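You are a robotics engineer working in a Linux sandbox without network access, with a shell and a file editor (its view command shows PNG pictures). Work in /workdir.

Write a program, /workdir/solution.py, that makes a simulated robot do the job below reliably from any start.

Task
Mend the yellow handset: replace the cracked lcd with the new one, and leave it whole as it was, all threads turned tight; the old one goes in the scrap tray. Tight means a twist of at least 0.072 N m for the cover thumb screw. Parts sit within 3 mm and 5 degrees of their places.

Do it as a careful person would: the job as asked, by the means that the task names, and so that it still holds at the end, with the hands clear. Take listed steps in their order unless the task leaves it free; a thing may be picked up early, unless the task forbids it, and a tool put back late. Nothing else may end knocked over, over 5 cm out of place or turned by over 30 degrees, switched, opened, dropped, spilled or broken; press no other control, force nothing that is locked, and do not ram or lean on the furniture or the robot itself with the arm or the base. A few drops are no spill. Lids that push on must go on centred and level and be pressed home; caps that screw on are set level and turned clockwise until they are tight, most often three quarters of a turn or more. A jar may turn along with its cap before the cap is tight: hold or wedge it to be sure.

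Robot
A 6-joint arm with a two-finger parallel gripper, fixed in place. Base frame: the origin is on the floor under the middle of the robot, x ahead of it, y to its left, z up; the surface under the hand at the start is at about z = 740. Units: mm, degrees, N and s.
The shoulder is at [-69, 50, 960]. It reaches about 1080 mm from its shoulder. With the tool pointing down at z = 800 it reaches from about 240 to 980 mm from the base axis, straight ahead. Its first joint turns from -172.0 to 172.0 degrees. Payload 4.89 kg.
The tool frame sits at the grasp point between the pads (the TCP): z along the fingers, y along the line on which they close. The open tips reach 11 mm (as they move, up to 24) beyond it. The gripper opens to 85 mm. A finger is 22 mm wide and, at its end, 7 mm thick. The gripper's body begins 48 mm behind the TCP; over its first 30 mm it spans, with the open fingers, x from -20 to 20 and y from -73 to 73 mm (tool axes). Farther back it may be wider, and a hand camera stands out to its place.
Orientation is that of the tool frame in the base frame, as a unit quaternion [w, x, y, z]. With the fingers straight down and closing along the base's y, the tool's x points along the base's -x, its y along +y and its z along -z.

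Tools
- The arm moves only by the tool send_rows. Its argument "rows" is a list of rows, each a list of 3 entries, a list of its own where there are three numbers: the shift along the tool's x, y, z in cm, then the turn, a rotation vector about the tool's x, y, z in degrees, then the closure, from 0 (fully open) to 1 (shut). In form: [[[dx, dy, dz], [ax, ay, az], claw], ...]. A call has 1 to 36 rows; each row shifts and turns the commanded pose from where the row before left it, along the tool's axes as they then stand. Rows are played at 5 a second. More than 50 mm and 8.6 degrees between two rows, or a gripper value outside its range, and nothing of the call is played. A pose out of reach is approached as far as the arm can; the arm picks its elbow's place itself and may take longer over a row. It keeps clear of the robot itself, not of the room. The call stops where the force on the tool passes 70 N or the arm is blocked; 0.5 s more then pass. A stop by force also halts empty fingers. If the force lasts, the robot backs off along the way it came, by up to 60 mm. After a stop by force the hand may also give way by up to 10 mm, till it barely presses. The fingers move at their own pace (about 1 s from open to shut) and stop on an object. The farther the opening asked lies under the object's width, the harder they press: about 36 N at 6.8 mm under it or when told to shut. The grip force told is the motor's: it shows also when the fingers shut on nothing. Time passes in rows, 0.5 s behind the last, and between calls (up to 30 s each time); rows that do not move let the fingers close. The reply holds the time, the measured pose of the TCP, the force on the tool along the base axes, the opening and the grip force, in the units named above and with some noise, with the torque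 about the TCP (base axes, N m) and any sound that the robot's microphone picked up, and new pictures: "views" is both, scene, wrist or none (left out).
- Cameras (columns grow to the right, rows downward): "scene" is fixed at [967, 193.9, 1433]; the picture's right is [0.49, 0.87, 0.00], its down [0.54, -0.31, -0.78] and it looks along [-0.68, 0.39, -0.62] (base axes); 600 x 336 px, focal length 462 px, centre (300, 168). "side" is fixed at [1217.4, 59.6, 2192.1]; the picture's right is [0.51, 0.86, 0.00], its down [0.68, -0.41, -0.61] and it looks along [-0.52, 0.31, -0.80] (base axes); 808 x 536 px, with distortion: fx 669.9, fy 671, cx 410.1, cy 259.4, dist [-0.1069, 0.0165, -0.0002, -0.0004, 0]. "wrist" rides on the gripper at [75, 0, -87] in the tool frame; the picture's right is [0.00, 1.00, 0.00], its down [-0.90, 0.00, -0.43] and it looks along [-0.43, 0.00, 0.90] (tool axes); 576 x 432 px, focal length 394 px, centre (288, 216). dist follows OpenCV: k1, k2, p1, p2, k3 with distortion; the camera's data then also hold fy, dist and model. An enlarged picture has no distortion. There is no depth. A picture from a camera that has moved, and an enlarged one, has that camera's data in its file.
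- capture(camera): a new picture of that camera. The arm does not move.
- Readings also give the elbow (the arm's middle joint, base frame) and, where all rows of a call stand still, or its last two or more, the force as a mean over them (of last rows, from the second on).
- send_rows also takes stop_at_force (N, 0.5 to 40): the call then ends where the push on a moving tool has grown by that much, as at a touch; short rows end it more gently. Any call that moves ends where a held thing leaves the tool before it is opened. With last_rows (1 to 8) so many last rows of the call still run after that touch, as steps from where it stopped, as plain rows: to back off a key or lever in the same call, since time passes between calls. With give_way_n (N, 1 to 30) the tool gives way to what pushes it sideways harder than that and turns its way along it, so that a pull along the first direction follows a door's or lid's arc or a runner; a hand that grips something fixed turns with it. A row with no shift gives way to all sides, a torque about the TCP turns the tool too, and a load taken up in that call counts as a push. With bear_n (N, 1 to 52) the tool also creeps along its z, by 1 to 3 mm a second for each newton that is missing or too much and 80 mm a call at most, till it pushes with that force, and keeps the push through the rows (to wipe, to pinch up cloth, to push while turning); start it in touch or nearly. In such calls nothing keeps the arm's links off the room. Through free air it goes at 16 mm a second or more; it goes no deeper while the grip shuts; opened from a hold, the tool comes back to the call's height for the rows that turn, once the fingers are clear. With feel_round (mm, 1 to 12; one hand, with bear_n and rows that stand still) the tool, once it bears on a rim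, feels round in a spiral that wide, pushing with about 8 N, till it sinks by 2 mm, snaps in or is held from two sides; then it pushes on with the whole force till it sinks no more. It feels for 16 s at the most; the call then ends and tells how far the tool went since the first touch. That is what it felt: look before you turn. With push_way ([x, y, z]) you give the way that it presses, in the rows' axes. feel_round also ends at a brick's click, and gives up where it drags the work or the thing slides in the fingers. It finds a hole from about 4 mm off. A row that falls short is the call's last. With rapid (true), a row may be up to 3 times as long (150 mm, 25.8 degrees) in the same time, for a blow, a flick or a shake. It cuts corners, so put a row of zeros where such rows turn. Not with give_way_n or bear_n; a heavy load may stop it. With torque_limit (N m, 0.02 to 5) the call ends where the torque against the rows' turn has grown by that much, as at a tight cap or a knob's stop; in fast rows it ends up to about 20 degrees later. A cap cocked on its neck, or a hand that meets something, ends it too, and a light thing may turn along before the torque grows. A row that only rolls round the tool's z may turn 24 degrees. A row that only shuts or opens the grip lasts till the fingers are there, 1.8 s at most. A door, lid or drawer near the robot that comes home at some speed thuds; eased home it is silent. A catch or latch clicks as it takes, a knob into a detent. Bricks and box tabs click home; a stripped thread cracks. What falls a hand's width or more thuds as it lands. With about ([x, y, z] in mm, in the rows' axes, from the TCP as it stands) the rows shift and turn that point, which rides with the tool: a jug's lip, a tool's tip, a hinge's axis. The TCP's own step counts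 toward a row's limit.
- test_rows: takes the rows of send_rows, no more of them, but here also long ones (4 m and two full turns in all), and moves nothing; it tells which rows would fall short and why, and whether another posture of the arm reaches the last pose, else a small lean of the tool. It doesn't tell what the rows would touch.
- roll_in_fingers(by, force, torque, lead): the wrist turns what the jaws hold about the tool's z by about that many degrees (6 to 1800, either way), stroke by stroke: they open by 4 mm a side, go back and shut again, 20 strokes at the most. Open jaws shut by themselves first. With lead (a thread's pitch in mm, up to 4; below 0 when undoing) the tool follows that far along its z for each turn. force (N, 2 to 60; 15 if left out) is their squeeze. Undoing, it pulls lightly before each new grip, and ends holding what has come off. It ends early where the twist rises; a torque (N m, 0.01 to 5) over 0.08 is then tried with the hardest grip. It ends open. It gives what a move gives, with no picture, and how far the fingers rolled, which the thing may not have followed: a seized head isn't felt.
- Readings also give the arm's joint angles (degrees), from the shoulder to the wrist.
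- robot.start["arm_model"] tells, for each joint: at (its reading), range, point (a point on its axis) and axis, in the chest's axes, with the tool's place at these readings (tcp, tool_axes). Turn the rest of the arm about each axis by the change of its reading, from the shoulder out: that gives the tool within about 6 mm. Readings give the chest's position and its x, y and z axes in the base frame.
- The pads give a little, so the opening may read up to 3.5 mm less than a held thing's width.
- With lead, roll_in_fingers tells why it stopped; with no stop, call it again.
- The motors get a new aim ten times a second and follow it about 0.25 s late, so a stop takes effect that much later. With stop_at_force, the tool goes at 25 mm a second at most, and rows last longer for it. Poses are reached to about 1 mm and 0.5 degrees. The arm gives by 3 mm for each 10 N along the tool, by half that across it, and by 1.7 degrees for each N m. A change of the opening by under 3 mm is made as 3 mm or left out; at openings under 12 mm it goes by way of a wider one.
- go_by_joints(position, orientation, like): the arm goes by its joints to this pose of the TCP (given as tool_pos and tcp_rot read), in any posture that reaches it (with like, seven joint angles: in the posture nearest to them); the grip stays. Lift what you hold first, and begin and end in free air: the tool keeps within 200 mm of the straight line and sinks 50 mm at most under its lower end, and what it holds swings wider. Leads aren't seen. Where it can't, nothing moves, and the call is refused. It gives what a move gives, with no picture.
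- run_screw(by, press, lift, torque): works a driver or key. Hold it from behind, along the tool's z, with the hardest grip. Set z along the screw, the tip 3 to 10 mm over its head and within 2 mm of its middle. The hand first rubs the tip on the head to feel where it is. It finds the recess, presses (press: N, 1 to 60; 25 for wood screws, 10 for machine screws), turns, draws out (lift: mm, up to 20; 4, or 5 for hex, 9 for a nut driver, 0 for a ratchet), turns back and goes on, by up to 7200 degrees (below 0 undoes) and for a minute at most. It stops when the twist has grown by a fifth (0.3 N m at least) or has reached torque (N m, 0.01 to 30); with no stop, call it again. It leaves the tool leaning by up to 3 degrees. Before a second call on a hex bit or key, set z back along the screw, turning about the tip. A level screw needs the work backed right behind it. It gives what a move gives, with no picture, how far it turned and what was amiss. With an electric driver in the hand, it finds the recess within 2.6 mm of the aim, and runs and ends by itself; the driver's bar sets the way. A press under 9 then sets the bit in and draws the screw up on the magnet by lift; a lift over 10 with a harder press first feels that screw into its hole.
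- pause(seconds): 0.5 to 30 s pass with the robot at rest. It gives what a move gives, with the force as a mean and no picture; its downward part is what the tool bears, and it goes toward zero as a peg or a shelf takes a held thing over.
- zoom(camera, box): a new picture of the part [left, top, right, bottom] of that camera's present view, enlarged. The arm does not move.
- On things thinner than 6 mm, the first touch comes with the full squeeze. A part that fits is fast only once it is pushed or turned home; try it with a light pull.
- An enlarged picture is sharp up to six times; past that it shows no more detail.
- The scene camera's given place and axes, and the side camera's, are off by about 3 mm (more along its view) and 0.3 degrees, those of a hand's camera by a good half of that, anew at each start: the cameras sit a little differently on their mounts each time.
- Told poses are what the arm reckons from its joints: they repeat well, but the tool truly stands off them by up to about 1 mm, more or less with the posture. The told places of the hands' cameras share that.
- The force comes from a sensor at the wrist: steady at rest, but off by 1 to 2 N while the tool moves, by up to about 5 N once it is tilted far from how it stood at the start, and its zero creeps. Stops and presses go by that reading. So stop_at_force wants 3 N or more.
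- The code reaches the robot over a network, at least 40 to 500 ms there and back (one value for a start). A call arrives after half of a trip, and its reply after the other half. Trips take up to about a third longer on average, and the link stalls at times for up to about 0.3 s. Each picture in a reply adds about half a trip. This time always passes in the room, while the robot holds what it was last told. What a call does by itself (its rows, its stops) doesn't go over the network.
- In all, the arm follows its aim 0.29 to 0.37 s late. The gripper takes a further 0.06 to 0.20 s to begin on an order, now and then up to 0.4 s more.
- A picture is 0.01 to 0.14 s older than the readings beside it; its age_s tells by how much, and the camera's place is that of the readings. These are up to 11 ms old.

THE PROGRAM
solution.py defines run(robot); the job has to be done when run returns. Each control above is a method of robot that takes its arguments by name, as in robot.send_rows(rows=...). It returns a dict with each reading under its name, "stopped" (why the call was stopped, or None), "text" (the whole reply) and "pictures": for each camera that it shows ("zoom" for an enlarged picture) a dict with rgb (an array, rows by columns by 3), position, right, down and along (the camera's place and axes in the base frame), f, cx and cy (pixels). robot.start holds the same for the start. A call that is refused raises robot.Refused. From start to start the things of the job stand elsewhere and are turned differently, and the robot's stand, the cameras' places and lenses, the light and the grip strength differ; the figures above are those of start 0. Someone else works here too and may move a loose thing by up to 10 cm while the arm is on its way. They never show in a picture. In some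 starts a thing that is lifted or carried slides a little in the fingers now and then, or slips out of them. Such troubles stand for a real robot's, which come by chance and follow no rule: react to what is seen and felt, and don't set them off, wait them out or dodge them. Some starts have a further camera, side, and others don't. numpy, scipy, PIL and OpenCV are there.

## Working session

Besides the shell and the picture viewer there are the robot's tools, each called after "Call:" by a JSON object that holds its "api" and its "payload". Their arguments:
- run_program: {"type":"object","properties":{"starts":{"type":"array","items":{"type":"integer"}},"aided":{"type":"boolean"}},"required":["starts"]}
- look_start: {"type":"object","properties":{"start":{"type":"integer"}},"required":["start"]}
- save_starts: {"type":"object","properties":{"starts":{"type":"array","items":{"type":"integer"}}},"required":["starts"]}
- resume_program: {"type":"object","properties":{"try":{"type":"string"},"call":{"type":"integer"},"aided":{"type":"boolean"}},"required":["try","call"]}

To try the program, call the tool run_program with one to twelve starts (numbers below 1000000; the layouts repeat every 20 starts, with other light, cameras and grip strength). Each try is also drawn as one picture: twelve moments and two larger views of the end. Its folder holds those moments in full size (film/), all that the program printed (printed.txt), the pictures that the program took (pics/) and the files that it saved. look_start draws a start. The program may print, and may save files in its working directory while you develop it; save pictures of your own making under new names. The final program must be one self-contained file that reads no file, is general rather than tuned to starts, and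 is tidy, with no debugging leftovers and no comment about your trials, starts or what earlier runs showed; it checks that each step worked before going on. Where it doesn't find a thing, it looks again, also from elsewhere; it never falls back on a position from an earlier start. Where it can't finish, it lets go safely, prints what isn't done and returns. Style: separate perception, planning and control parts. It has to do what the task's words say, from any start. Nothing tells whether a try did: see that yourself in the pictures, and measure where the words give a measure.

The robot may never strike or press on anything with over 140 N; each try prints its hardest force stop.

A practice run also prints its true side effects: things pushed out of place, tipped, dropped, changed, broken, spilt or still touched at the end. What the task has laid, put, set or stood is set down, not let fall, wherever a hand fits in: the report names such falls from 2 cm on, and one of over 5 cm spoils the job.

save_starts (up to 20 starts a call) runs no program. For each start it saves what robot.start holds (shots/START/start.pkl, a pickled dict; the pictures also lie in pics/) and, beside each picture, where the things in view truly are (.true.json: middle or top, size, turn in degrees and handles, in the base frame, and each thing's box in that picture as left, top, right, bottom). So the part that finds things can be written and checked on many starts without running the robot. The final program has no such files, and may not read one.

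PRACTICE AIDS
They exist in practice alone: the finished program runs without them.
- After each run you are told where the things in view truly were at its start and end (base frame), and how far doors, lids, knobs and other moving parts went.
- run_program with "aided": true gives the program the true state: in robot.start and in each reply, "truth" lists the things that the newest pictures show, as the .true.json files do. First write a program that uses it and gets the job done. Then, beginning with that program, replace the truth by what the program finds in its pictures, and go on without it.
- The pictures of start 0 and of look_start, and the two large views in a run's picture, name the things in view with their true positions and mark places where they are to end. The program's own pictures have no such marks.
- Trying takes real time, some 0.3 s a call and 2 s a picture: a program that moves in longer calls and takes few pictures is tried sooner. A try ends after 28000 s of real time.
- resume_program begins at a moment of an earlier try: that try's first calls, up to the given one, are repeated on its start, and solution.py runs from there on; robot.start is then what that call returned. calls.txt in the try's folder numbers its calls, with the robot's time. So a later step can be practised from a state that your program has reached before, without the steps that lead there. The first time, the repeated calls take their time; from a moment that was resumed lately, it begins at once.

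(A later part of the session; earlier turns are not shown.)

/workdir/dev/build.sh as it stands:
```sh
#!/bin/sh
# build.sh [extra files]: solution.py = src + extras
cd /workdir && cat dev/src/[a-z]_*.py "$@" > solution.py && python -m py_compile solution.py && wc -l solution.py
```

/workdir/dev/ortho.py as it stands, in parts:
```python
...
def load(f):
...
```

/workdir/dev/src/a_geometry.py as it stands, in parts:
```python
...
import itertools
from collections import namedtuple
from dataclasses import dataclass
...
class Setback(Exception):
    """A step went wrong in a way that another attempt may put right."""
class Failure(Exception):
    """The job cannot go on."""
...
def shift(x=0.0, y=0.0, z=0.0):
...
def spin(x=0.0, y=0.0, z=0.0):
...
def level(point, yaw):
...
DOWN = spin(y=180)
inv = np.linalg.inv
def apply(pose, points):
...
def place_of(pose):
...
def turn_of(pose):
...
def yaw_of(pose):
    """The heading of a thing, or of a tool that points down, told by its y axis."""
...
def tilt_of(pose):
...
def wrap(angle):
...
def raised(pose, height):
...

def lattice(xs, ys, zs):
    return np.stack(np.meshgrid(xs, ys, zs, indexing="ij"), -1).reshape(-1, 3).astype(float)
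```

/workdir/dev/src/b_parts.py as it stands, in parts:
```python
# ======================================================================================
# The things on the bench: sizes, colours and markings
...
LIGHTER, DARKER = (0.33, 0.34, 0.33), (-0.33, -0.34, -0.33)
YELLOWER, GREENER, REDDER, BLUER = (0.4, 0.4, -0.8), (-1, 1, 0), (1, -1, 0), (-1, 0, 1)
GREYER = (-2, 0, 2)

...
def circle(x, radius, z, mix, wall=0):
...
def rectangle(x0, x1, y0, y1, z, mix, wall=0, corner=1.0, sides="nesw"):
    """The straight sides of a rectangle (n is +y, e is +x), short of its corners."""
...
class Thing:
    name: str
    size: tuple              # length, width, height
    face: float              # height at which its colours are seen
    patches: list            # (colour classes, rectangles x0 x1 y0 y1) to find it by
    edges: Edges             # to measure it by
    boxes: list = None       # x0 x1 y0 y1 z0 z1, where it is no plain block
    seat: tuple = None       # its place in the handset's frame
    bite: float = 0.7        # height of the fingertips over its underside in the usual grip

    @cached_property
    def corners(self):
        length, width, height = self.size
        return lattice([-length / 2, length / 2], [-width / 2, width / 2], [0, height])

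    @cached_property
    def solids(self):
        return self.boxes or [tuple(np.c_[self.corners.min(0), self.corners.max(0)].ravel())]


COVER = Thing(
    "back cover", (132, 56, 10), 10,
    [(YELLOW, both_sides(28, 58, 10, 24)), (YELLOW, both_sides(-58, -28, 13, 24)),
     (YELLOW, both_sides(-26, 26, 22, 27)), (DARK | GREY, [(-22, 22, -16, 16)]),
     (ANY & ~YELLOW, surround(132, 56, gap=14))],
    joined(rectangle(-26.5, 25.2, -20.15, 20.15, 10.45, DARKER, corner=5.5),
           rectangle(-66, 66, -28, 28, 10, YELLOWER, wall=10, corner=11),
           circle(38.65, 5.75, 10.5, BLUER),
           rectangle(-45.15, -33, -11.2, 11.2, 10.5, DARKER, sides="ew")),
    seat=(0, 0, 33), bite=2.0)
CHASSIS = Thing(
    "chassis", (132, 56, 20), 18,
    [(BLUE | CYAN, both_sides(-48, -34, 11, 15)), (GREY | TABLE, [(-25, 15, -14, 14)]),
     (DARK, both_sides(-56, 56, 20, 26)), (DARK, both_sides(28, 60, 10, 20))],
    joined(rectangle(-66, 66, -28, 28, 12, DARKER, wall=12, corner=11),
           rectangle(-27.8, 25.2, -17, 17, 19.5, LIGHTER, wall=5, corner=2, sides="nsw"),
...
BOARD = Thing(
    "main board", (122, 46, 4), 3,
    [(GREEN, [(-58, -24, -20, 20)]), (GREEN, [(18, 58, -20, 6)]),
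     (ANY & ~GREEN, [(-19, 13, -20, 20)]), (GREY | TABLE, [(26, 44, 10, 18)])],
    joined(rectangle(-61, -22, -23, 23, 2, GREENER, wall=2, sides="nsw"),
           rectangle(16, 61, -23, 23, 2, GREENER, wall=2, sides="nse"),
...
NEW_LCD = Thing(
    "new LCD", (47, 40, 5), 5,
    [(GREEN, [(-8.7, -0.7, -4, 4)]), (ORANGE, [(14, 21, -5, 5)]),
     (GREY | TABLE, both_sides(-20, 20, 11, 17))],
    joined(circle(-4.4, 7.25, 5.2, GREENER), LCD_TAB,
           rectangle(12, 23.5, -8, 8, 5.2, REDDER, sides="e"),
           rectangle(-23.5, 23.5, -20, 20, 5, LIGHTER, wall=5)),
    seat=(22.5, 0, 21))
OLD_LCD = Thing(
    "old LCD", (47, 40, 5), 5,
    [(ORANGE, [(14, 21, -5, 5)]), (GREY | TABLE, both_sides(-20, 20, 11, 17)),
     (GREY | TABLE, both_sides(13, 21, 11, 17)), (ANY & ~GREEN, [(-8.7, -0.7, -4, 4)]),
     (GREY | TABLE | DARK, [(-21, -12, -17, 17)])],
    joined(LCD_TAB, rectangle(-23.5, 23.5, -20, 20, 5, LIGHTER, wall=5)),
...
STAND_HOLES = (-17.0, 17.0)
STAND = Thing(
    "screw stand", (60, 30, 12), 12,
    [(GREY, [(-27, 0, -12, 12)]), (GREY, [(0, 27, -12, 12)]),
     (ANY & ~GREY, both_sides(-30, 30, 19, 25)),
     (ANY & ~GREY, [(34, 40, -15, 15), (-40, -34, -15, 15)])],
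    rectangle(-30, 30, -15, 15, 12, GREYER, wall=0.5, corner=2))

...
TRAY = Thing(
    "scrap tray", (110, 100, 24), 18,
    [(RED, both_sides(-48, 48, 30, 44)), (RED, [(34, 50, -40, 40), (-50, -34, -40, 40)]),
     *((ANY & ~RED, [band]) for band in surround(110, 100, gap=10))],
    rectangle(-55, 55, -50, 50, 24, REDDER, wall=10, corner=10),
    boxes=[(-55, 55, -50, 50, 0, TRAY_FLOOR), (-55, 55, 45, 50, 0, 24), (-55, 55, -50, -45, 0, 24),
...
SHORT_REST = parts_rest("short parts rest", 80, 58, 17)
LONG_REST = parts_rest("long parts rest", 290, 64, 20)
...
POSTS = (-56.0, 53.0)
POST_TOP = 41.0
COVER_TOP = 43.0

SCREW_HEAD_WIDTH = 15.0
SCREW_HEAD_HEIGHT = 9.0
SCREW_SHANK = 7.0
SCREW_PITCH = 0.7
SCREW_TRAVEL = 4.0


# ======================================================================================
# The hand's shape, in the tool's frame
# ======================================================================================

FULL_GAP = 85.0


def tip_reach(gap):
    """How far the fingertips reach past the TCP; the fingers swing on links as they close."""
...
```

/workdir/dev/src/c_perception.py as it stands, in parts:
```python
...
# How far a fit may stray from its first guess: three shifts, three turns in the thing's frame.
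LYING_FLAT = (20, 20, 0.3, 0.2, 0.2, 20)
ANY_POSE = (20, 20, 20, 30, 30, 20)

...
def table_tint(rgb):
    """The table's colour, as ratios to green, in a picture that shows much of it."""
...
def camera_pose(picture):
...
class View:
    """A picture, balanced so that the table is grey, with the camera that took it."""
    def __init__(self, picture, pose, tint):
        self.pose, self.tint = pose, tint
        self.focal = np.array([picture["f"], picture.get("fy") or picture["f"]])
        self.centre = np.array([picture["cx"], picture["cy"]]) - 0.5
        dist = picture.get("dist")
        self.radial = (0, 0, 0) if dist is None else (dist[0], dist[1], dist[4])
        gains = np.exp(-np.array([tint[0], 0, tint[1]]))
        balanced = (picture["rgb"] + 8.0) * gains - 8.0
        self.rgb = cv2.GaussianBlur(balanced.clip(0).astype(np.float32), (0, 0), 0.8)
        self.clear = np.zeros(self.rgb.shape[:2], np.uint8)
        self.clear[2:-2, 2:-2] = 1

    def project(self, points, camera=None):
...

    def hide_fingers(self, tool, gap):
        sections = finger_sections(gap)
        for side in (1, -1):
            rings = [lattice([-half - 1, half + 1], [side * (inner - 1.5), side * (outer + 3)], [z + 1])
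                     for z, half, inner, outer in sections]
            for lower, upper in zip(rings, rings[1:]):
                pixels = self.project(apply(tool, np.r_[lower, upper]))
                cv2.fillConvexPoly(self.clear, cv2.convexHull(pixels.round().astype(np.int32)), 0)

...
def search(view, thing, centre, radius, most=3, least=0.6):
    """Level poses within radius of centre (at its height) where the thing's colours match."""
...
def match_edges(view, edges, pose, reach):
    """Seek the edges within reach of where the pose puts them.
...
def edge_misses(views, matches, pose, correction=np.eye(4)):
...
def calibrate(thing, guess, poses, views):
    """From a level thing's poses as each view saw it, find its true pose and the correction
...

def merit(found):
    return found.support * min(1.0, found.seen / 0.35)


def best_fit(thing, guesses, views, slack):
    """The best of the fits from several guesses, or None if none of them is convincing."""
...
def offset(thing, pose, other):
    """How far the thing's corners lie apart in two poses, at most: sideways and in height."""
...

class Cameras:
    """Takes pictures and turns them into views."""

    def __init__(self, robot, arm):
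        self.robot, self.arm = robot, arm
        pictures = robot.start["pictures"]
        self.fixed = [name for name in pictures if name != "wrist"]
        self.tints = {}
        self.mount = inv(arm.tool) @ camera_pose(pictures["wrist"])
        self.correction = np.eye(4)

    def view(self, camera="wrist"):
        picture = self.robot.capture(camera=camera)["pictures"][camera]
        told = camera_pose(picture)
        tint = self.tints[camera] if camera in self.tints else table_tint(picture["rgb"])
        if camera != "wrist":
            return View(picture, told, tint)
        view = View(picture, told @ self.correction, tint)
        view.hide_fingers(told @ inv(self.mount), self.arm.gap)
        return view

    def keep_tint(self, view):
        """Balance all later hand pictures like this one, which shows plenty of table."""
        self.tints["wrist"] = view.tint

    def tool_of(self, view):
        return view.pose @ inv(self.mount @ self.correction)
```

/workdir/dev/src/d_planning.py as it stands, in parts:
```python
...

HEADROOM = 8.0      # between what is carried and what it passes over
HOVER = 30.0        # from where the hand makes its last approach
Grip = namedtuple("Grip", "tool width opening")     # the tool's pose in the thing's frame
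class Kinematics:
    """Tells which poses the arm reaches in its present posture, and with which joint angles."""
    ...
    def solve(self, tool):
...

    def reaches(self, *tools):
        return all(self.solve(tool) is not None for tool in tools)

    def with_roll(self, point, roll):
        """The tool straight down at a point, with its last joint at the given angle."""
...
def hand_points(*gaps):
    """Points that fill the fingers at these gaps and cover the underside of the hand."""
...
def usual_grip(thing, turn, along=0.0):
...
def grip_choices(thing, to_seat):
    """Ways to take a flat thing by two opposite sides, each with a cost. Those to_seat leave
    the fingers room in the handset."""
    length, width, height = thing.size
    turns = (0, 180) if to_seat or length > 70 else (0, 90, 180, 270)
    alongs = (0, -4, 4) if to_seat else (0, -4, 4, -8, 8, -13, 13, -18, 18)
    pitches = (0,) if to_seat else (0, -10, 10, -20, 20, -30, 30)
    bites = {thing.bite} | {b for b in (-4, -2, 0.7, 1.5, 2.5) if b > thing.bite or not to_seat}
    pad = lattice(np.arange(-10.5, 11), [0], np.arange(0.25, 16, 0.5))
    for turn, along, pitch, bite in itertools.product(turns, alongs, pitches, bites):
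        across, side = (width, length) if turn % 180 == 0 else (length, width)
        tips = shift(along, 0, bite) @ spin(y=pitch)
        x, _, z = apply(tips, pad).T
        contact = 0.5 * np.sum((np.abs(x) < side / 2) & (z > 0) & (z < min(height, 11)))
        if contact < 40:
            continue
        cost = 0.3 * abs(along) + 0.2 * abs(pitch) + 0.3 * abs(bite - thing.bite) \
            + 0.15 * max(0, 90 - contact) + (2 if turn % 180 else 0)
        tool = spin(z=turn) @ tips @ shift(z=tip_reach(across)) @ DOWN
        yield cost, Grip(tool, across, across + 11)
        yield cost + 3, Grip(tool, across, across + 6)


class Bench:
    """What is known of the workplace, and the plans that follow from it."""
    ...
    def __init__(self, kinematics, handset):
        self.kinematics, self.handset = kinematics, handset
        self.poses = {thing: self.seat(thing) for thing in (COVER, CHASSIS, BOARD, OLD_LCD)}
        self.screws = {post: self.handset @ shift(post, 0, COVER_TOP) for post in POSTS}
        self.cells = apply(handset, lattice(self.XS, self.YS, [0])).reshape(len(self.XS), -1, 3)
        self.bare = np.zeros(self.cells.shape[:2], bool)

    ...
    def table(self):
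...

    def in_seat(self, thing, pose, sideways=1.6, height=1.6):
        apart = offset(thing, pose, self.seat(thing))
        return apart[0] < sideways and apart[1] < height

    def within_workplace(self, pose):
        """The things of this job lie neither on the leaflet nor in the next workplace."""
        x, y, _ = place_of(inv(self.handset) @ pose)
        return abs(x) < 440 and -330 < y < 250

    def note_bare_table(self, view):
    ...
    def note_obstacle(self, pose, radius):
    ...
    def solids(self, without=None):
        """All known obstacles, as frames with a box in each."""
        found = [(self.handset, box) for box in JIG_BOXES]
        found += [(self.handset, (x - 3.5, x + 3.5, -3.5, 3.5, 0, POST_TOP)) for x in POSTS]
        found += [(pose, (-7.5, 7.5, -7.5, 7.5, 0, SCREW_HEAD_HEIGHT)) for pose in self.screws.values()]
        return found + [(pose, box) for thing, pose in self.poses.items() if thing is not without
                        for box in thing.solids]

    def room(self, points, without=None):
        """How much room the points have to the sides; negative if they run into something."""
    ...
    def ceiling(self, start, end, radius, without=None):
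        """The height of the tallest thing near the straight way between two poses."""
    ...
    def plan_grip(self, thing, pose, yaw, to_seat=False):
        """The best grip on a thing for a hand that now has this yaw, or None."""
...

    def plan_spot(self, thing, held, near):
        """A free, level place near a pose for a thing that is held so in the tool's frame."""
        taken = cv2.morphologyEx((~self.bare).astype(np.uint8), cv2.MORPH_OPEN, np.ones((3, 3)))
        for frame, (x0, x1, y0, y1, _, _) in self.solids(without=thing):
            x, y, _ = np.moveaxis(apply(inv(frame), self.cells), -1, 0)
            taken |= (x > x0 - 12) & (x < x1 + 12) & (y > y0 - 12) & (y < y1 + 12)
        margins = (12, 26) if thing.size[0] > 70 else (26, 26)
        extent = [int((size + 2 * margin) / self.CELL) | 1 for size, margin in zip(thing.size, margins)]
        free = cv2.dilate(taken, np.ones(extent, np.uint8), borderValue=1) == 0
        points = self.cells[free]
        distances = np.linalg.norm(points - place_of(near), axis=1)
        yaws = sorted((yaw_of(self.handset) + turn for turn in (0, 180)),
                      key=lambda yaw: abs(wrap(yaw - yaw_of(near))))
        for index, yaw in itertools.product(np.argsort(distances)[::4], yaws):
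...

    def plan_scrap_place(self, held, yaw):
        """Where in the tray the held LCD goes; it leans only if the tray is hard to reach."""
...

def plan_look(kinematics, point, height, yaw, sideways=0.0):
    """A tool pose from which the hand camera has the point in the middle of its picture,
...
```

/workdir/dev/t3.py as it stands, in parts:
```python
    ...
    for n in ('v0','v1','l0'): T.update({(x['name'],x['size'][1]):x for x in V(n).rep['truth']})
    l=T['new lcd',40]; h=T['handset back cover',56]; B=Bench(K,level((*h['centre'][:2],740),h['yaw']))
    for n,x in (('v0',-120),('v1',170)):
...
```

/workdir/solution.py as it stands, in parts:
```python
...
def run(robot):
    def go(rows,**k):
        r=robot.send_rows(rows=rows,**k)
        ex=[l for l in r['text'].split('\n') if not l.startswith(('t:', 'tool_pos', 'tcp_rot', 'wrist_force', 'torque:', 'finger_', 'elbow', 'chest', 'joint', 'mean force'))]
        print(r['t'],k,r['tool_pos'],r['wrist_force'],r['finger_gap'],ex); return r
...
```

View /workdir/pics/m1.png

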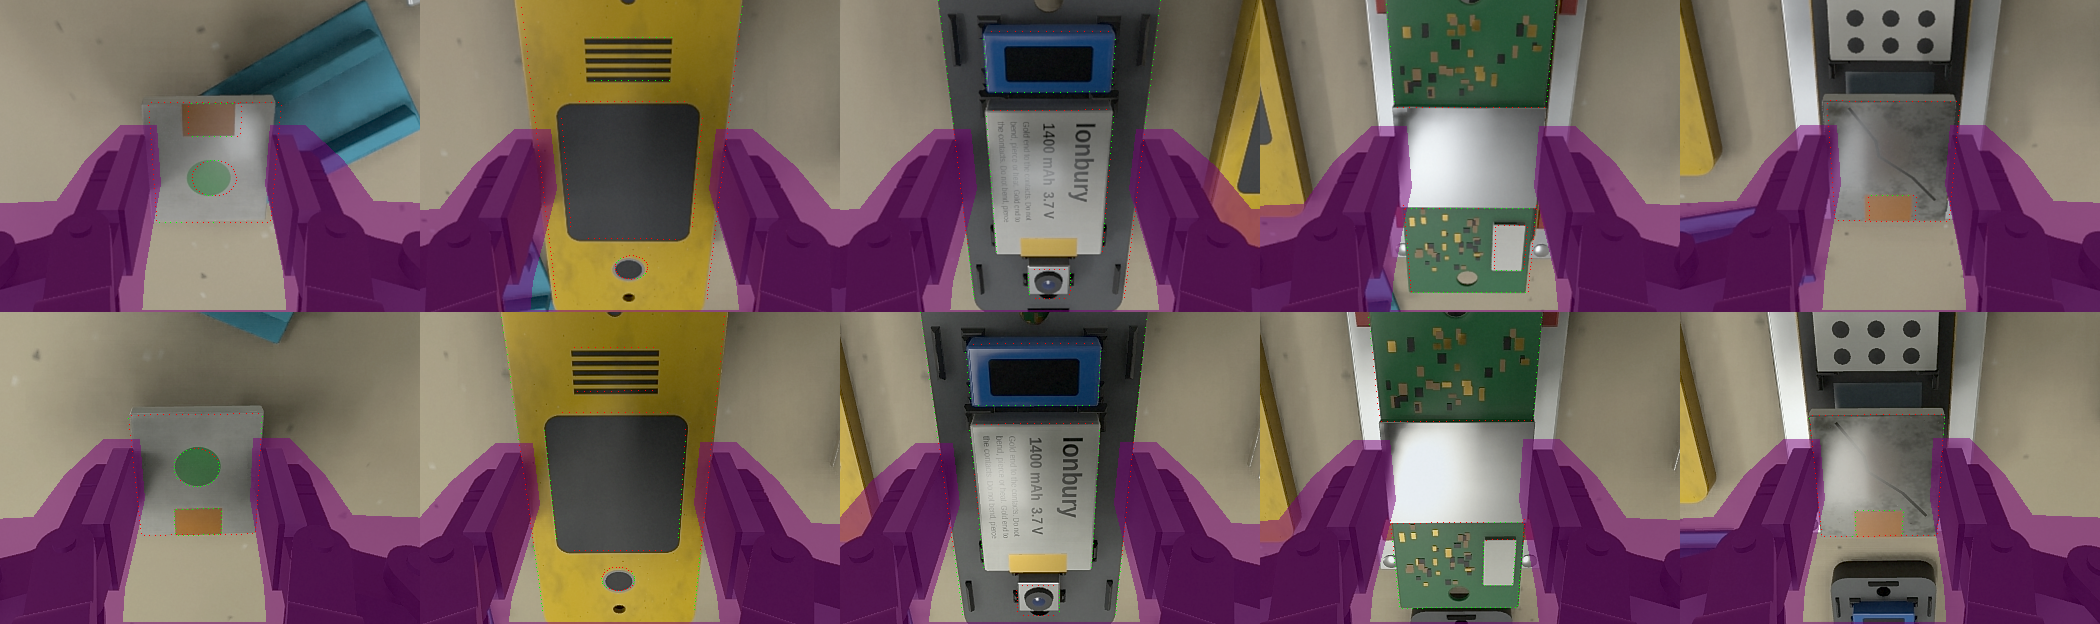

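```bash
cd /workdir; cp -r dev/src dev/src_017; python - <<'E'
import re
def sub(f,a,b,n=1):
    s=open(f).read(); assert s.count(a)>=1,(f,a); s=s.replace(a,b) if n==0 else s.replace(a,b,n); open(f,'w').write(s)
f='dev/src/a_geometry.py'
sub(f,'''def lattice(''','''def at_height(pose, height):
    return raised(pose, height - pose[2, 3])


def laid_flat(pose, height):
    return level((*pose[:2, 3], height), yaw_of(pose))


def lattice(''')
f='dev/src/b_parts.py'
sub(f,"GREYER = (-2, 0, 2)","GREYER, PALER = (-2, 0, 2), (-1, 0.2, 1.2)")
sub(f,'''rectangle(-26.5, 25.2, -20.15, 20.15, 10.45, DARKER, corner=5.5)''','''rectangle(-26.4, 25.35, -20.15, 20.15, 10.5, DARKER, corner=5.5)''')
sub(f,"circle(38.65, 5.75, 10.5, BLUER)","circle(38.8, 5.75, 10.6, BLUER)")
sub(f,"rectangle(-45.15, -33, -11.2, 11.2, 10.5,","rectangle(-45.05, -32.9, -11.2, 11.2, 10.6,")
sub(f,"rectangle(-23.5, 23.5, -20, 20, 5, LIGHTER, wall=5)","rectangle(-23.5, 23.5, -20, 20, 5, PALER, wall=5)",0)
sub(f,"rectangle(-30, 30, -15, 15, 12, GREYER","rectangle(-30, 30, -15, 15, 12.3, GREYER")
s=open(f).read()
a=s.index("SCREW_HEAD_WIDTH"); b=s.index("# ======",a)
s=s[:a].replace("COVER_TOP = 43.0\n","")+'''SCREW_SHANK = 7.0
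SCREW_PITCH = 0.7
SCREW_TRAVEL = 4.0      # from where its thread takes to where it is tight

# A screw's frame has its origin in the tip of its shank.
SCREWS = tuple(Thing("thumb screw", (15, 15, 16), 16, [], circle(0, 7.5, 16, GREYER, wall=9),
                     seat=(post, 0, 36), bite=SCREW_SHANK + 1.5) for post in POSTS)

LAYERS = (COVER, CHASSIS, BOARD)                    # over the LCD, from the top down
FITTINGS = (TRAY, SHORT_REST, LONG_REST, STAND)     # these always stand flat on the table


'''+s[b:]
open(f,'w').write(s)

f='dev/src/c_perception.py'
sub(f,'''LYING_FLAT = (20, 20, 0.3, 0.2, 0.2, 20)
''','''SAME_PLANE = (20, 20, 0.02, 0.01, 0.01, 20)
LEVEL = (20, 20, 4, 0.3, 0.3, 20)
''')
sub(f,'''        self.pose, self.tint = pose, tint
''','''        self.pose, self.tint = pose, tint
        self.tool = None    # for the hand's camera: where the fingers were
''')
sub(f,'''        self.clear = np.zeros(self.rgb.shape[:2], np.uint8)
        self.clear[2:-2, 2:-2] = 1
''','''        self.clear = np.zeros(self.rgb.shape[:2], np.uint8)
        self.hide_nothing()
''')
sub(f,'''    def hide_fingers(self, tool, gap):
''','''    def hide_nothing(self):
        self.clear[2:-2, 2:-2] = 1

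    def hide_fingers(self, gap):
''')
sub(f,"self.project(apply(tool, np.r_[lower, upper]))","self.project(apply(self.tool, np.r_[lower, upper]))")
sub(f,'''def merit(found):''','''def finger_offset(views):
    """How far the middle between the open fingers lies beside the tool's axis, along its y."""
    misses = {"n": [], "s": []}
    for view, (side, found) in itertools.product(views, misses.items()):
        frame = view.tool @ shift(x=-11) @ spin(y=90)
        edges = rectangle(-4, 22, -FULL_GAP / 2, FULL_GAP / 2, 0, LIGHTER, sides=side)
        found.extend(edge_misses([view], [match_edges(view, edges, frame, 4)], frame))
    if min(map(len, misses.values())) < 10:
        return 0.0
    return float(np.median(misses["s"]) - np.median(misses["n"])) / 2


def merit(found):''')
s=open(f).read()
a=s.index("class Cameras:")
s=s[:a]+'''def fit_held(thing, held, view):
    """A held thing's pose in the tool's frame. It may have slid between the pads."""
    found = fit(thing, view.tool @ held, [view], SAME_PLANE)
    slack = (10, 0.3, 5, 0.1, 15, 0.3) if abs(held[1, 1]) > 0.7 else (0.3, 10, 5, 15, 0.1, 0.3)
    slides = [(0, 0, 0)] if found.support > 0.8 else itertools.product((0, -6, 6), (0, 4), (0, -10, 10))
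    slid = max((fit(thing, view.tool @ shift(x, 0, z) @ spin(y=pitch) @ held, [view], slack)
                for x, z, pitch in slides), key=merit)
    if slid.support > max(0.75, found.support + 0.02):
        found = slid
    return inv(view.tool) @ found.pose if found.support > 0.55 else held


def stereo_guesses(thing, rough, table, views):
    """First guesses for a thing that may lie higher than was thought, or aslant."""
    return [guess for height, view in itertools.product((0, 7, 14, 22, 32, 42), views)
            for guess in search(view, thing, (*rough[:2, 3], table + height), 30, most=1, least=0.3)]


class Cameras:
    """Takes pictures and turns them into views."""

    def __init__(self, robot, arm):
        self.robot, self.arm = robot, arm
        pictures = robot.start["pictures"]
        self.fixed = [name for name in pictures if name != "wrist"]
        self.tints = {}
        self.mount = inv(arm.tool) @ camera_pose(pictures["wrist"])
        self.correction = np.eye(4)

    def view(self, camera="wrist"):
        picture = self.robot.capture(camera=camera)["pictures"][camera]
        told = camera_pose(picture)
        tint = self.tints[camera] if camera in self.tints else table_tint(picture["rgb"])
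        if camera != "wrist":
            return View(picture, told, tint)
        view = View(picture, told @ self.correction, tint)
        view.tool = told @ inv(self.mount) @ self.arm.fingers
        view.hide_fingers(self.arm.gap)
        return view

    def keep_tint(self, view):
        """Balance all later hand pictures like this one, which shows plenty of table."""
        self.tints["wrist"] = view.tint

    def correct(self, correction, views):
        """Apply a correction of the hand camera's place, also to the views it was found from."""
        self.correction = self.correction @ correction
        for view in views:
            view.pose = view.pose @ correction
            view.hide_nothing()
'''
open(f,'w').write(s)

f='dev/src/d_planning.py'
sub(f,"HEADROOM = 8.0 ","HEADROOM = 7.0 ")
sub(f,'''    def reaches(self, *tools):
        return all(self.solve(tool) is not None for tool in tools)
''','''    def reaches(self, *tools, elbow=0.0):
        """Whether all the poses are reached with the elbow bent by at least so much."""
        return all(joints is not None and joints[3] >= elbow for joints in map(self.solve, tools))
''')
sub(f,'''(0, -4, 4, -8, 8, -13, 13, -18, 18)''','''(0, -4, 4, -8, 8, -13, 13, -18, 18, -26, 26, -35, 35, -45, 45)''')
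sub(f,'''        self.poses = {thing: self.seat(thing) for thing in (COVER, CHASSIS, BOARD, OLD_LCD)}
        self.screws = {post: self.handset @ shift(post, 0, COVER_TOP) for post in POSTS}
''','''        self.poses = {thing: self.seat(thing) for thing in (*SCREWS, *LAYERS, OLD_LCD)}
''')
sub(f,"sideways=1.6, height=1.6","sideways=2.0, height=1.4")
sub(f,'''        found += [(pose, (-7.5, 7.5, -7.5, 7.5, 0, SCREW_HEAD_HEIGHT)) for pose in self.screws.values()]
''','')
s=open(f).read()
a=s.index("    def plan_spot("); b=s.index("    def plan_scrap_place")
s=s[:a]+'''    def footprints(self, solids, thing, margins):
        """The cells where the thing, lying along the handset, comes within margins of the solids."""
        taken = np.zeros(self.bare.shape, np.uint8)
        for frame, (x0, x1, y0, y1, _, _) in solids:
            x, y, _ = np.moveaxis(apply(inv(frame), self.cells), -1, 0)
            taken |= (x > x0) & (x < x1) & (y > y0) & (y < y1)
        return self.widened(taken, thing, margins)

    def widened(self, cells, thing, margins):
        extent = [int((size + 2 * margin) / self.CELL) | 1 for size, margin in zip(thing.size, margins)]
        return cv2.dilate(cells, np.ones(extent, np.uint8)) > 0

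    def plan_spot(self, thing, held, near):
        """A free, level place for a thing that is held so in the tool's frame: close to where it
        is, and with little to carry it over."""
        margins = np.array([12 if thing.size[0] > 70 else 26, 26])
        unknown = cv2.morphologyEx((~self.bare).astype(np.uint8), cv2.MORPH_OPEN, np.ones((3, 3)))
        unknown[[0, -1]] = unknown[:, [0, -1]] = 1
        free = ~(self.widened(unknown, thing, margins) | self.footprints(self.solids(thing), thing, margins + 12))
        loose = [(pose, box) for other, pose in self.poses.items() for box in other.solids
                 if other is not thing and not self.on_jig(other)]
        under = self.footprints(loose, thing, (4, 4))
        here = np.unravel_index(np.linalg.norm(self.cells - place_of(near), axis=-1).argmin(), free.shape)
        ends = np.argwhere(free)[::3]
        ways = np.linspace(np.broadcast_to(here, ends.shape), ends, 20).round().astype(int)
        costs = np.linalg.norm(ends - here, axis=1) * (1 + 4 * under[ways[..., 0], ways[..., 1]].mean(0))
        yaws = sorted((yaw_of(self.handset) + turn for turn in (0, 180)),
                      key=lambda yaw: abs(wrap(yaw - yaw_of(near))))
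        for (i, j), yaw in itertools.product(ends[np.argsort(costs)], yaws):
            spot = level(self.cells[i, j], yaw)
            if self.kinematics.reaches(spot @ inv(held), raised(spot @ inv(held), 130), elbow=30):
                return spot
        raise Failure(f"there is no free spot for the {thing.name}")

'''+s[b:]
s=s.replace('''    def within_workplace(self, pose):''','''    def on_jig(self, thing):
        """Whether a thing lies on the jig, or right beside it."""
        x, y, _ = np.abs(apply(inv(self.handset) @ self.poses[thing], thing.outline)).T
        return np.maximum(x - 88, y - 42).min() < 15

    def within_workplace(self, pose):''')
open(f,'w').write(s)
sub('dev/src/b_parts.py','''    @cached_property
    def solids(self):''','''    @cached_property
    def outline(self):
        """Points all over its underside."""
        return lattice(*(np.linspace(-size / 2, size / 2, 9) for size in self.size[:2]), [0])

    @cached_property
    def solids(self):''')
E
cat > dev/src/e_control.py <<'E'
# ======================================================================================
# Control
# ======================================================================================

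# Paces, in mm a row.
BRISK, STEADY, SLOW, CREEP = 45.0, 20.0, 4.0, 1.0

# Sideways offsets to try, one after another, where something catches.
DITHER = [(radius * np.cos(angle), radius * np.sin(angle))
          for radius, count in ((0, 1), (0.8, 4), (1.5, 6))
          for angle in np.arange(count) * 2 * np.pi / count + radius]


class Dropped(Setback):
    """What the fingers held has left them."""


class Arm:
    """Moves the arm by rows. These are relative, so it keeps track of the pose it has asked for.
    Its tool frame lies midway between the fingers."""

    def __init__(self, robot):
        self.robot = robot
        self.fingers = np.eye(4)    # the tool frame, in the one that the arm tells
        self.holding = None         # the width of what is in the fingers
        self.popped = False         # whether something was heard to come out of its clips
        self.note(robot.start)
        self.kinematics = Kinematics(robot.start, self.tool)
        self.aim = self.tool.copy()
        self.claw = 1 - min(self.gap, FULL_GAP) / FULL_GAP

    def note(self, reply):
        w, x, y, z = reply["tcp_rot"]
        told = shift(*reply["tool_pos"])
        told[:3, :3] = Rotation.from_quat([x, y, z, w]).as_matrix()
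        self.tool = told @ self.fingers
        self.gap, self.joints = reply["finger_gap"], np.array(reply["joint angles"])
        self.torque = np.array(reply["torque"])
        self.popped |= "heard: pop" in reply["text"]
        return reply["stopped"]

    def move_frame(self, change):
        self.fingers, self.tool, self.aim = self.fingers @ change, self.tool @ change, self.aim @ change

    def follow(self, poses, **options):
        """Play a row to each pose in turn; returns why the arm stopped, if it did."""
        for first in range(0, len(poses), 36):
            way = [self.aim] + poses[first:first + 36]
            steps = [self.fingers @ inv(a) @ b @ inv(self.fingers) for a, b in zip(way, way[1:])]
            rows = [[(place_of(step) / 10).tolist(), turn_of(step).tolist(), self.claw] for step in steps]
            stopped = self.note(self.robot.send_rows(rows=rows, **options))
            self.aim = self.tool.copy() if stopped else way[-1]
            if self.holding and self.gap < self.holding - 4:
                self.holding = None
                raise Dropped("it slipped out of the fingers")
            if stopped:
                return stopped
        return None

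    def way_to(self, target, pace, start=None):
        """Poses along the straight way, turning the way round that the last joint allows."""
        start = self.aim if start is None else start
        turn = wrap(yaw_of(target) - yaw_of(start))
        if abs(turn) > 3:
            here, there = self.kinematics.solve(start), self.kinematics.solve(target)
            if there is None:
                raise Setback("a pose is out of reach")
            change = there - (self.joints if here is None else here)
            turn += 360 * round((change[0] - change[6] - turn) / 360)
        lean = turn_of(inv(start) @ spin(z=-turn) @ target)
        move = place_of(target) - place_of(start)
        count = int(max(np.linalg.norm(move) / pace, (abs(turn) + np.linalg.norm(lean)) / 8.4)) + 1
        bearing = shift(*-place_of(start)) @ start
        return [shift(*(place_of(start) + share * move)) @ spin(z=share * turn) @ bearing @ spin(*(share * lean))
                for share in np.arange(1, count + 1) / count]

    def go(self, *targets, pace=BRISK):
        """Go through free air to each target in turn, and make sure of arriving."""
        for _ in range(3):
            way = [self.aim]
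            for target in targets:
                way += self.way_to(target, pace, way[-1])
            stopped = self.follow(way[1:])
            if stopped:
                raise Setback(f"the arm was stopped on its way ({stopped})")
            miss = inv(self.tool) @ self.aim
            if np.linalg.norm(place_of(miss)) < 2.0 and np.linalg.norm(turn_of(miss)) < 0.8:
                return
            self.aim, targets = self.tool.copy(), targets[-1:]
        raise Setback("the arm does not get to where it is sent")

    def rise(self, height, pace=STEADY):
        self.go(raised(self.aim, height), pace=pace)

    def feel(self, move, force, creep=6.0):
        """Shift by a vector, the last part of it at a creep. True if something was touched."""
        length = np.linalg.norm(move)
        start, unit = self.aim, np.array(move) / length
        middle = shift(*(unit * max(0.0, length - creep))) @ start
        way = self.way_to(middle, SLOW) + self.way_to(shift(*move) @ start, CREEP, middle)
        if not self.follow(way, stop_at_force=force):
            return False
        on_line = shift(*(unit * ((place_of(self.tool) - place_of(start)) @ unit))) @ start
        if np.linalg.norm(place_of(on_line) - place_of(self.tool)) < 2.5:
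            self.aim = on_line
        return True

    def lower_to(self, height, force, creep=6.0):
        return self.feel((0, 0, min(height - self.aim[2, 3], -0.5)), force, creep)

    def draw_up_to(self, height):
        """Draw the load straight up; where it catches, try again a little to the side."""
        line = self.aim
        for x, y in DITHER:
            if x or y:
                self.follow([shift(x, y, 0) @ at_height(line, self.aim[2, 3] - 0.5)])
            if not self.feel((0, 0, max(0.5, height - self.aim[2, 3])), force=4.5, creep=40):
                return True
        return False

    def feel_in(self, height, radius=3.0):
        """Lower the load into a close fit, feeling round for it where it meets a rim.
        True if the tool got down to the height."""
        self.lower_to(height - 2.0, force=4, creep=40)
        if self.tool[2, 3] > height + 1.3:
            self.follow([self.aim] * 4, feel_round=radius, bear_n=7, push_way=(-self.aim[2, :3]).tolist())
            self.aim = self.tool.copy()
        return self.tool[2, 3] < height + 1.3

    def press(self, force):
        self.follow([self.aim] * 10, bear_n=force)
        self.aim = self.tool.copy()

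    def jaws(self, gap):
        self.holding = None
        self.claw = float(np.clip(1 - gap / FULL_GAP, 0, 1))
        self.follow([self.aim])

    def grasp(self, width, squeeze):
        """Shut the fingers to squeeze mm under a thing's width. True if they found it."""
        self.jaws(width - squeeze)
        if width - 2.5 < self.gap < width + 2.5:
            self.holding = width
        return self.holding is not None

    def roll(self, angle, lead=0.0, **options):
        """Turn about the tool's axis, clockwise seen from above, and advance by lead mm a turn.
        Returns the angle turned."""
        before, start = self.joints[6], self.aim

        def turned(by):
            return start @ shift(z=lead * by / 360) @ spin(z=by)

        count = int(abs(angle) / 23) + 1
        if self.follow([turned(angle * (i + 1) / count) for i in range(count)], rapid=abs(angle) > 8.4, **options):
            self.aim = turned(self.joints[6] - before)
        return self.joints[6] - before

    def resting_twist(self):
        """The mean torque about the vertical while the arm stands still."""
        readings = []
        for _ in range(3):
            self.note(self.robot.pause(seconds=0.5))
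            readings.append(self.torque[2])
        return float(np.mean(readings))


E
cat > dev/src/f_job.py <<'E'
# ======================================================================================
# The job
# ======================================================================================

NOMINAL_TABLE = 740.0
SURVEY_POINTS = ((-120, -30), (170, -10), (0, -130), (-220, 60), (290, 40), (0, 110), (200, -160), (-200, -160))

PROBE_GAP = 15.0        # of the fingers, when their tips are to feel a height
ROLL_LIMIT = 165.0      # of the last joint, either way
TIGHT = 0.085           # N m, still left once the wrist has come to rest


class Hands:
    """Finding, picking up and setting down: the skills that the steps of the job share."""

    def __init__(self, robot):
        self.arm = Arm(robot)
        self.kinematics = self.arm.kinematics
        self.cameras = Cameras(robot, self.arm)
        self.bench = None
        self.load = None    # the thing in the fingers
        self.held = None    # its pose in the tool's frame

    # ---- getting about

    def lowest_point(self, tool):
        points = hand_points(self.arm.gap)
        if self.load:
            points = np.r_[points, apply(self.held, self.load.corners)]
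        return apply(tool, points)[:, 2].min()

    def travel(self, target):
        """Go to a pose, over everything that stands along the way."""
        start = self.arm.aim
        radius = 50 if self.load and self.load.size[0] < 70 else 80
        floor = self.bench.ceiling(start, target, radius, self.load) + (HEADROOM if self.load else 20)
        ends = [raised(pose, max(0.0, floor - self.lowest_point(pose))) for pose in (start, target)]
        self.arm.go(*ends, target, pace=STEADY if self.load else BRISK)

    def clear_above(self, tool):
        """The pose straight above this one at which the hand and its load pass over all near it."""
        radius = 50 if self.load and self.load.size[0] < 70 else 80
        floor = self.bench.ceiling(tool, tool, radius, self.load) + HEADROOM
        return raised(tool, max(0.0, floor - self.lowest_point(tool)))

    def look_at(self, point, height, yaw, sideways=0.0):
        tool = plan_look(self.kinematics, point, height, yaw, sideways)
        if tool is None:
            return None
        self.arm.claw = 0.0
        self.travel(tool)
        return self.cameras.view()

    def along_handset(self):
        """The yaw along the handset that leaves the last joint the most room."""
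        def roll(yaw):
            joints = self.kinematics.solve(level(apply(self.bench.handset, (0, 0, 100)), yaw) @ DOWN)
            return np.inf if joints is None else abs(joints[6]) + (yaw != yaws[0]) * 120
        yaws = [yaw_of(self.bench.handset) + turn for turn in (0, 180)]
        return min(yaws, key=roll)

    # ---- finding

    def spot_things(self, view, things, centre, radius):
        """Note roughly where those of the things lie that the view shows."""
        found = []
        for thing in things:
            for pose in search(view, thing, (*centre[:2], self.bench.table), radius):
                if thing in FITTINGS:
                    checked = best_fit(thing, [pose], [view], SAME_PLANE)
                    pose = checked and checked.pose
                if pose is not None and self.bench.within_workplace(pose):
                    self.bench.poses[thing] = pose
                    found.append(thing)
                    break
        return found

    def survey(self, wanted, least=1):
        """Look over the bench from above, from one place after another, till the wanted
        things are seen."""
        missing = set(wanted)
        for count, (x, y) in enumerate(SURVEY_POINTS):
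            if count >= least and not missing:
                break
            point = apply(self.bench.handset, (x, y, 0))
            view = self.look_at(point, 280, self.along_handset())
            if view is not None:
                self.bench.note_bare_table(view)
                unknown = {thing for thing in FITTINGS if thing not in self.bench.poses}
                missing -= set(self.spot_things(view, missing | unknown, point, 300))

    def look_closely(self, thing, pose):
        """Views of a thing from its left and from its right."""
        yaw = self.along_handset()
        if thing not in FITTINGS:
            yaw = min((yaw_of(pose) + turn for turn in (0, 180)), key=lambda other: abs(wrap(other - yaw)))
        views = [self.look_at(apply(pose, (0, 0, thing.face)), 105, yaw, side) for side in (-40, 40)]
        return [view for view in views if view is not None]

    def measure(self, thing, guess):
        """Look closely for a thing at or near the guess; its pose, or None."""
        views = self.look_closely(thing, guess)
        if not views:
            return None
        slack = SAME_PLANE if thing in FITTINGS else ANY_POSE
        found = fit(thing, guess, views, slack)
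        if merit(found) > 0.8 and max(offset(thing, found.pose, guess)) < 4:
            return self.come_to_rest(thing, found.pose, views)
        for rough in [pose for view in views for pose in search(view, thing, place_of(guess), 130, least=0.4)][:4]:
            if np.linalg.norm(rough[:2, 3] - guess[:2, 3]) > 15:
                views, guess = self.look_closely(thing, rough) or views, rough
            guesses = [rough] if thing in FITTINGS else stereo_guesses(thing, rough, self.bench.table, views)
            found = best_fit(thing, guesses, views, slack)
            if found is not None:
                return self.come_to_rest(thing, found.pose, views)
        return None

    def come_to_rest(self, thing, pose, views):
        """A thing that is found as good as flat in its seat or on the table is taken to be just
        that. The loose things next to it are measured anew, as they may be in the fingers' way."""
        if thing in FITTINGS:
            return pose
        centre = (*pose[:2, 3], self.bench.table)
        for other in (SHORT_REST, STAND, TRAY):
            guesses = [guess for view in views for guess in search(view, other, centre, 100, least=0.45)]
            known = self.bench.poses.get(other)
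            if known is not None and np.linalg.norm(place_of(known) - centre) < 100:
                guesses.append(known)
            found = best_fit(other, guesses, views, SAME_PLANE)
            if found is not None:
                self.bench.poses[other] = found.pose
        for height in (self.bench.seat(thing)[2, 3], self.bench.table):
            if offset(thing, pose, laid_flat(pose, height))[1] < 1.4:
                return fit(thing, laid_flat(pose, height), views, SAME_PLANE).pose
        return pose

    def locate(self, thing):
        """Where a thing is now: it is sought where it was last seen, then all over the bench."""
        for _ in range(3):
            if thing in self.bench.poses:
                pose = self.measure(thing, self.bench.poses[thing])
                if pose is not None:
                    self.bench.poses[thing] = pose
                    return pose
                del self.bench.poses[thing]
            self.survey([thing])
        raise Failure(f"the {thing.name} is not to be found")

    def confirm(self, thing):
        """One more look from where the hand is, since loose things may get moved."""
        found = fit(thing, self.bench.poses[thing], [self.cameras.view()], SAME_PLANE)
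        if found.support < 0.55 or offset(thing, found.pose, self.bench.poses[thing])[0] > 4:
            raise Setback(f"the {thing.name} is no longer where it was")
        self.bench.poses[thing] = found.pose
        return found.pose

    def feel_height(self, expected):
        """From above, touch what is expected at a height with the fingertips; its height, or None."""
        arm, reach = self.arm, tip_reach(PROBE_GAP)
        arm.claw = 1 - PROBE_GAP / FULL_GAP
        arm.go(at_height(arm.aim, expected + reach + 14))
        touched = arm.lower_to(expected + reach - 8, force=3.5, creep=20)
        height = arm.tool[2, 3] - reach
        arm.rise(HOVER)
        return height if touched else None

    # ---- picking up and setting down

    def take_hold(self, thing, grip, tool):
        """From straight behind a tool pose, bring the open fingers there and shut them."""
        arm = self.arm
        arm.go(tool @ shift(z=-14), pace=2 * SLOW)
        arm.feel(14 * tool[:3, 2], force=4)
        x, _, z = place_of(inv(arm.tool) @ tool)
        if z > 2.0:
            raise Setback(f"the fingers met something on their way to the {thing.name}")
        if not arm.grasp(grip.width, squeeze=7):
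            raise Setback(f"the fingers did not get hold of the {thing.name}")
        return shift(x, 0, z) @ inv(grip.tool)

    def pick(self, thing, grip):
        self.arm.claw = 1 - grip.opening / FULL_GAP
        self.travel(self.bench.poses[thing] @ grip.tool @ shift(z=-HOVER))
        self.held = self.take_hold(thing, grip, self.confirm(thing) @ grip.tool)
        self.load = thing
        self.lift_clear()
        self.check_load()

    def lift_clear(self):
        if not self.arm.draw_up_to(self.clear_above(self.arm.aim)[2, 3]):
            name = self.load.name
            self.arm.lower_to(self.arm.aim[2, 3] - 30, force=4, creep=30)
            self.let_go()
            raise Setback(f"the {name} is caught")

    def check_load(self):
        """See how the load lies in the fingers now."""
        if self.load not in SCREWS:
            self.held = fit_held(self.load, self.held, self.cameras.view())

    def carry_over(self, place):
        """Bring the load to right above a place; returns the tool pose that puts it there."""
        self.travel(self.clear_above(place @ inv(self.held)))
        self.check_load()
        tool = place @ inv(self.held)
        self.arm.go(self.clear_above(tool), pace=SLOW)
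        return tool

    def let_go(self):
        """Open the fingers, note where the load stays behind, and draw the hand away."""
        arm = self.arm
        if self.load:
            self.bench.poses[self.load] = arm.tool @ self.held
        self.load = None
        arm.jaws(min(FULL_GAP, arm.gap + 11))
        arm.go(arm.aim @ shift(z=-HOVER), pace=STEADY / 2)

    def set_down(self, place):
        """Lower the load at a place till it, or the fingers, rest on the floor there."""
        arm, thing, floor = self.arm, self.load, place[2, 3]
        tool = self.carry_over(place)
        height = tool[2, 3] + floor - self.lowest_point(tool)
        arm.lower_to(height - 5, force=3.5, creep=11)
        if arm.tool[2, 3] > height + 3.5:
            self.lift_clear()
            return False
        self.let_go()
        self.bench.poses[thing] = laid_flat(self.bench.poses[thing], floor)
        return True

    def lay_on_table(self):
        for _ in range(4):
            spot = self.bench.plan_spot(self.load, self.held, self.arm.tool @ self.held)
            if self.set_down(spot):
                return
            self.bench.note_obstacle(spot, self.load.size[0] / 2)
        raise Failure(f"the {self.load.name} cannot be set down")

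    def pick_anyhow(self, thing):
        grip = self.bench.plan_grip(thing, self.bench.poses[thing], self.along_handset())
        if grip is None:
            raise Setback(f"there is no room for the fingers at the {thing.name}")
        self.pick(thing, grip)

    def move_to_table(self, thing):
        self.pick_anyhow(thing)
        self.lay_on_table()


class Repair(Hands):
    """The steps of the job. Each one looks first, so that it can be begun again."""

    def __init__(self, robot):
        super().__init__(robot)
        self.holes = {}     # for each screw, where its hole lies along the stand

    def steps(self):
        yield "finding the handset", self.find_handset
        yield "looking over the bench", self.look_over_bench
        for screw in SCREWS:
            yield "taking out a thumb screw", lambda: self.take_out_screw(screw)
        for thing in LAYERS:
            yield f"taking off the {thing.name}", lambda: self.lay_aside(thing)
        yield "scrapping the old LCD", self.scrap_old_lcd
        for thing in (NEW_LCD, *reversed(LAYERS)):
            yield f"fitting the {thing.name}", lambda: self.put_in(thing)
        for screw in SCREWS:
            yield "putting in a thumb screw", lambda: self.put_in_screw(screw)

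    # ---- before the work

    def handset_candidates(self):
        """Places where the cameras see something like the back cover; pictures of it are among them."""
        centre = (300, 450, NOMINAL_TABLE + COVER.seat[2])
        for camera in self.cameras.fixed + ["wrist"]:
            yield from search(self.cameras.view(camera), COVER, centre, 650, least=0.5)
        for bearing in range(0, 121, 30):
            point = apply(spin(z=bearing), (680, 0, centre[2]))
            self.arm.go(plan_look(self.kinematics, point, 300, bearing))
            yield from search(self.cameras.view(), COVER, point, 300, least=0.5)

    def find_handset(self):
        arm = self.arm
        arm.claw = 0.0
        arm.rise(max(0.0, NOMINAL_TABLE + 310 - arm.aim[2, 3]))
        for rough in self.handset_candidates():
            high = plan_look(self.kinematics, place_of(rough), 280, self.kinematics.bearing(rough))
            if high is None:
                continue
            arm.go(high)
            view = self.cameras.view()
            found = best_fit(COVER, search(view, COVER, place_of(rough), 80), [view], LEVEL)
            if found is not None:
                self.cameras.keep_tint(view)
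                return self.measure_handset(found.pose)
        raise Setback("the handset is not to be seen")

    def measure_handset(self, cover):
        """See the cover from three sides and feel its height. This also shows how the camera
        and the fingers sit on the wrist."""
        views, poses = [], []
        for roll in (90, 0, -90):
            self.arm.go(self.kinematics.with_roll(apply(cover, (0, 0, 110)), roll))
            views.append(self.cameras.view())
            found = best_fit(COVER, search(views[-1], COVER, place_of(cover), 20), views[-1:], LEVEL)
            if found is None:
                raise Setback("the back cover cannot be measured")
            poses.append(found.pose)
        top = self.feel_height(poses[0][2, 3] + COVER.size[2])
        if top is None:
            raise Setback("the back cover is not at the height where it was seen")
        cover, correction = calibrate(COVER, laid_flat(poses[0], top - COVER.size[2]), poses, views)
        self.cameras.correct(correction, views)
        self.arm.move_frame(shift(y=finger_offset(views)))
        self.bench = Bench(self.kinematics, laid_flat(cover, cover[2, 3] - COVER.seat[2]))

    def look_over_bench(self):
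        """Find the loose things; a new LCD that lies in the way is put down on its own."""
        self.survey([TRAY, NEW_LCD], least=3)
        pose = self.locate(NEW_LCD)
        stand = self.bench.poses.get(STAND)
        if stand is None or self.bench.on_jig(NEW_LCD) or np.linalg.norm(stand[:2, 3] - pose[:2, 3]) < 75:
            self.move_to_table(NEW_LCD)

    # ---- the layers of the handset

    def lay_aside(self, thing):
        self.locate(thing)
        if self.bench.on_jig(thing) or tilt_of(self.bench.poses[thing]) > 2:
            self.move_to_table(thing)
        self.press_home()

    def press_home(self):
        """If the handset was pulled out of the jig's clips, press it back by its posts."""
        arm = self.arm
        for post in POSTS * arm.popped:
            arm.claw = 1.0
            self.travel(level(apply(self.bench.handset, (post, 0, POST_TOP + HOVER + 10)), self.along_handset()) @ DOWN)
            if arm.lower_to(arm.aim[2, 3] - HOVER, force=3.5, creep=20):
                arm.press(25)
            arm.rise(HOVER)
        arm.popped = False

    def scrap_old_lcd(self):
        self.locate(TRAY)
        self.locate(OLD_LCD)
        self.pick_anyhow(OLD_LCD)
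        if not self.set_down(self.bench.plan_scrap_place(self.held, yaw_of(self.arm.tool @ self.held))):
            raise Setback("the old LCD met something above the tray's floor")

    def put_in(self, thing):
        seat = self.bench.seat(thing)
        if self.bench.in_seat(thing, self.locate(thing)):
            return
        grip = self.bench.plan_grip(thing, self.bench.poses[thing], self.along_handset(), to_seat=True)
        if grip is None:
            self.move_to_table(thing)
            raise Setback(f"the {thing.name} had to be laid flat first")
        self.pick(thing, grip)
        self.insert(seat)
        self.let_go()
        if not self.bench.in_seat(thing, self.locate(thing)):
            raise Setback(f"the {thing.name} is not down in its seat")

    def insert(self, place):
        """Feel the load into a place that it fits closely."""
        for turn in (0, 0.7, -0.7):
            tool = self.carry_over(place @ spin(z=turn))
            if self.arm.feel_in(tool[2, 3]):
                return
            self.lift_clear()
        raise Setback(f"the {self.load.name} does not go into its place")

    # ---- the thumb screws

    def upright(self, point, roll):
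        """A screw's pose with its tip at a point, such that the usual grip on it has the last
        joint at the given angle."""
        grip = usual_grip(SCREWS[0], 0).tool
        return self.kinematics.with_roll(point + place_of(grip), roll) @ inv(grip)

    def grip_screw(self, screw, point, roll):
        grip = usual_grip(screw, 0)
        tool = self.upright(point, roll) @ grip.tool
        self.arm.claw = 1 - grip.opening / FULL_GAP
        self.travel(raised(tool, HOVER))
        self.held = self.take_hold(screw, grip, tool)

    def regrip_screw(self, screw, roll):
        """Let go of the screw, turn the last joint to an angle and take hold again."""
        arm, grip = self.arm, usual_grip(screw, 0)
        arm.jaws(grip.opening)
        arm.roll(roll - arm.joints[6])
        if not arm.grasp(grip.width, squeeze=8):
            raise Setback("the fingers did not get hold of the screw")

    def hole(self, screw):
        """Where the tip of a screw is when it stands in its hole of the stand."""
        return apply(self.bench.poses[STAND], (self.holes[screw], 0, STAND.size[2] - SCREW_SHANK))

    def take_out_screw(self, screw):
        arm = self.arm
        self.locate(STAND)
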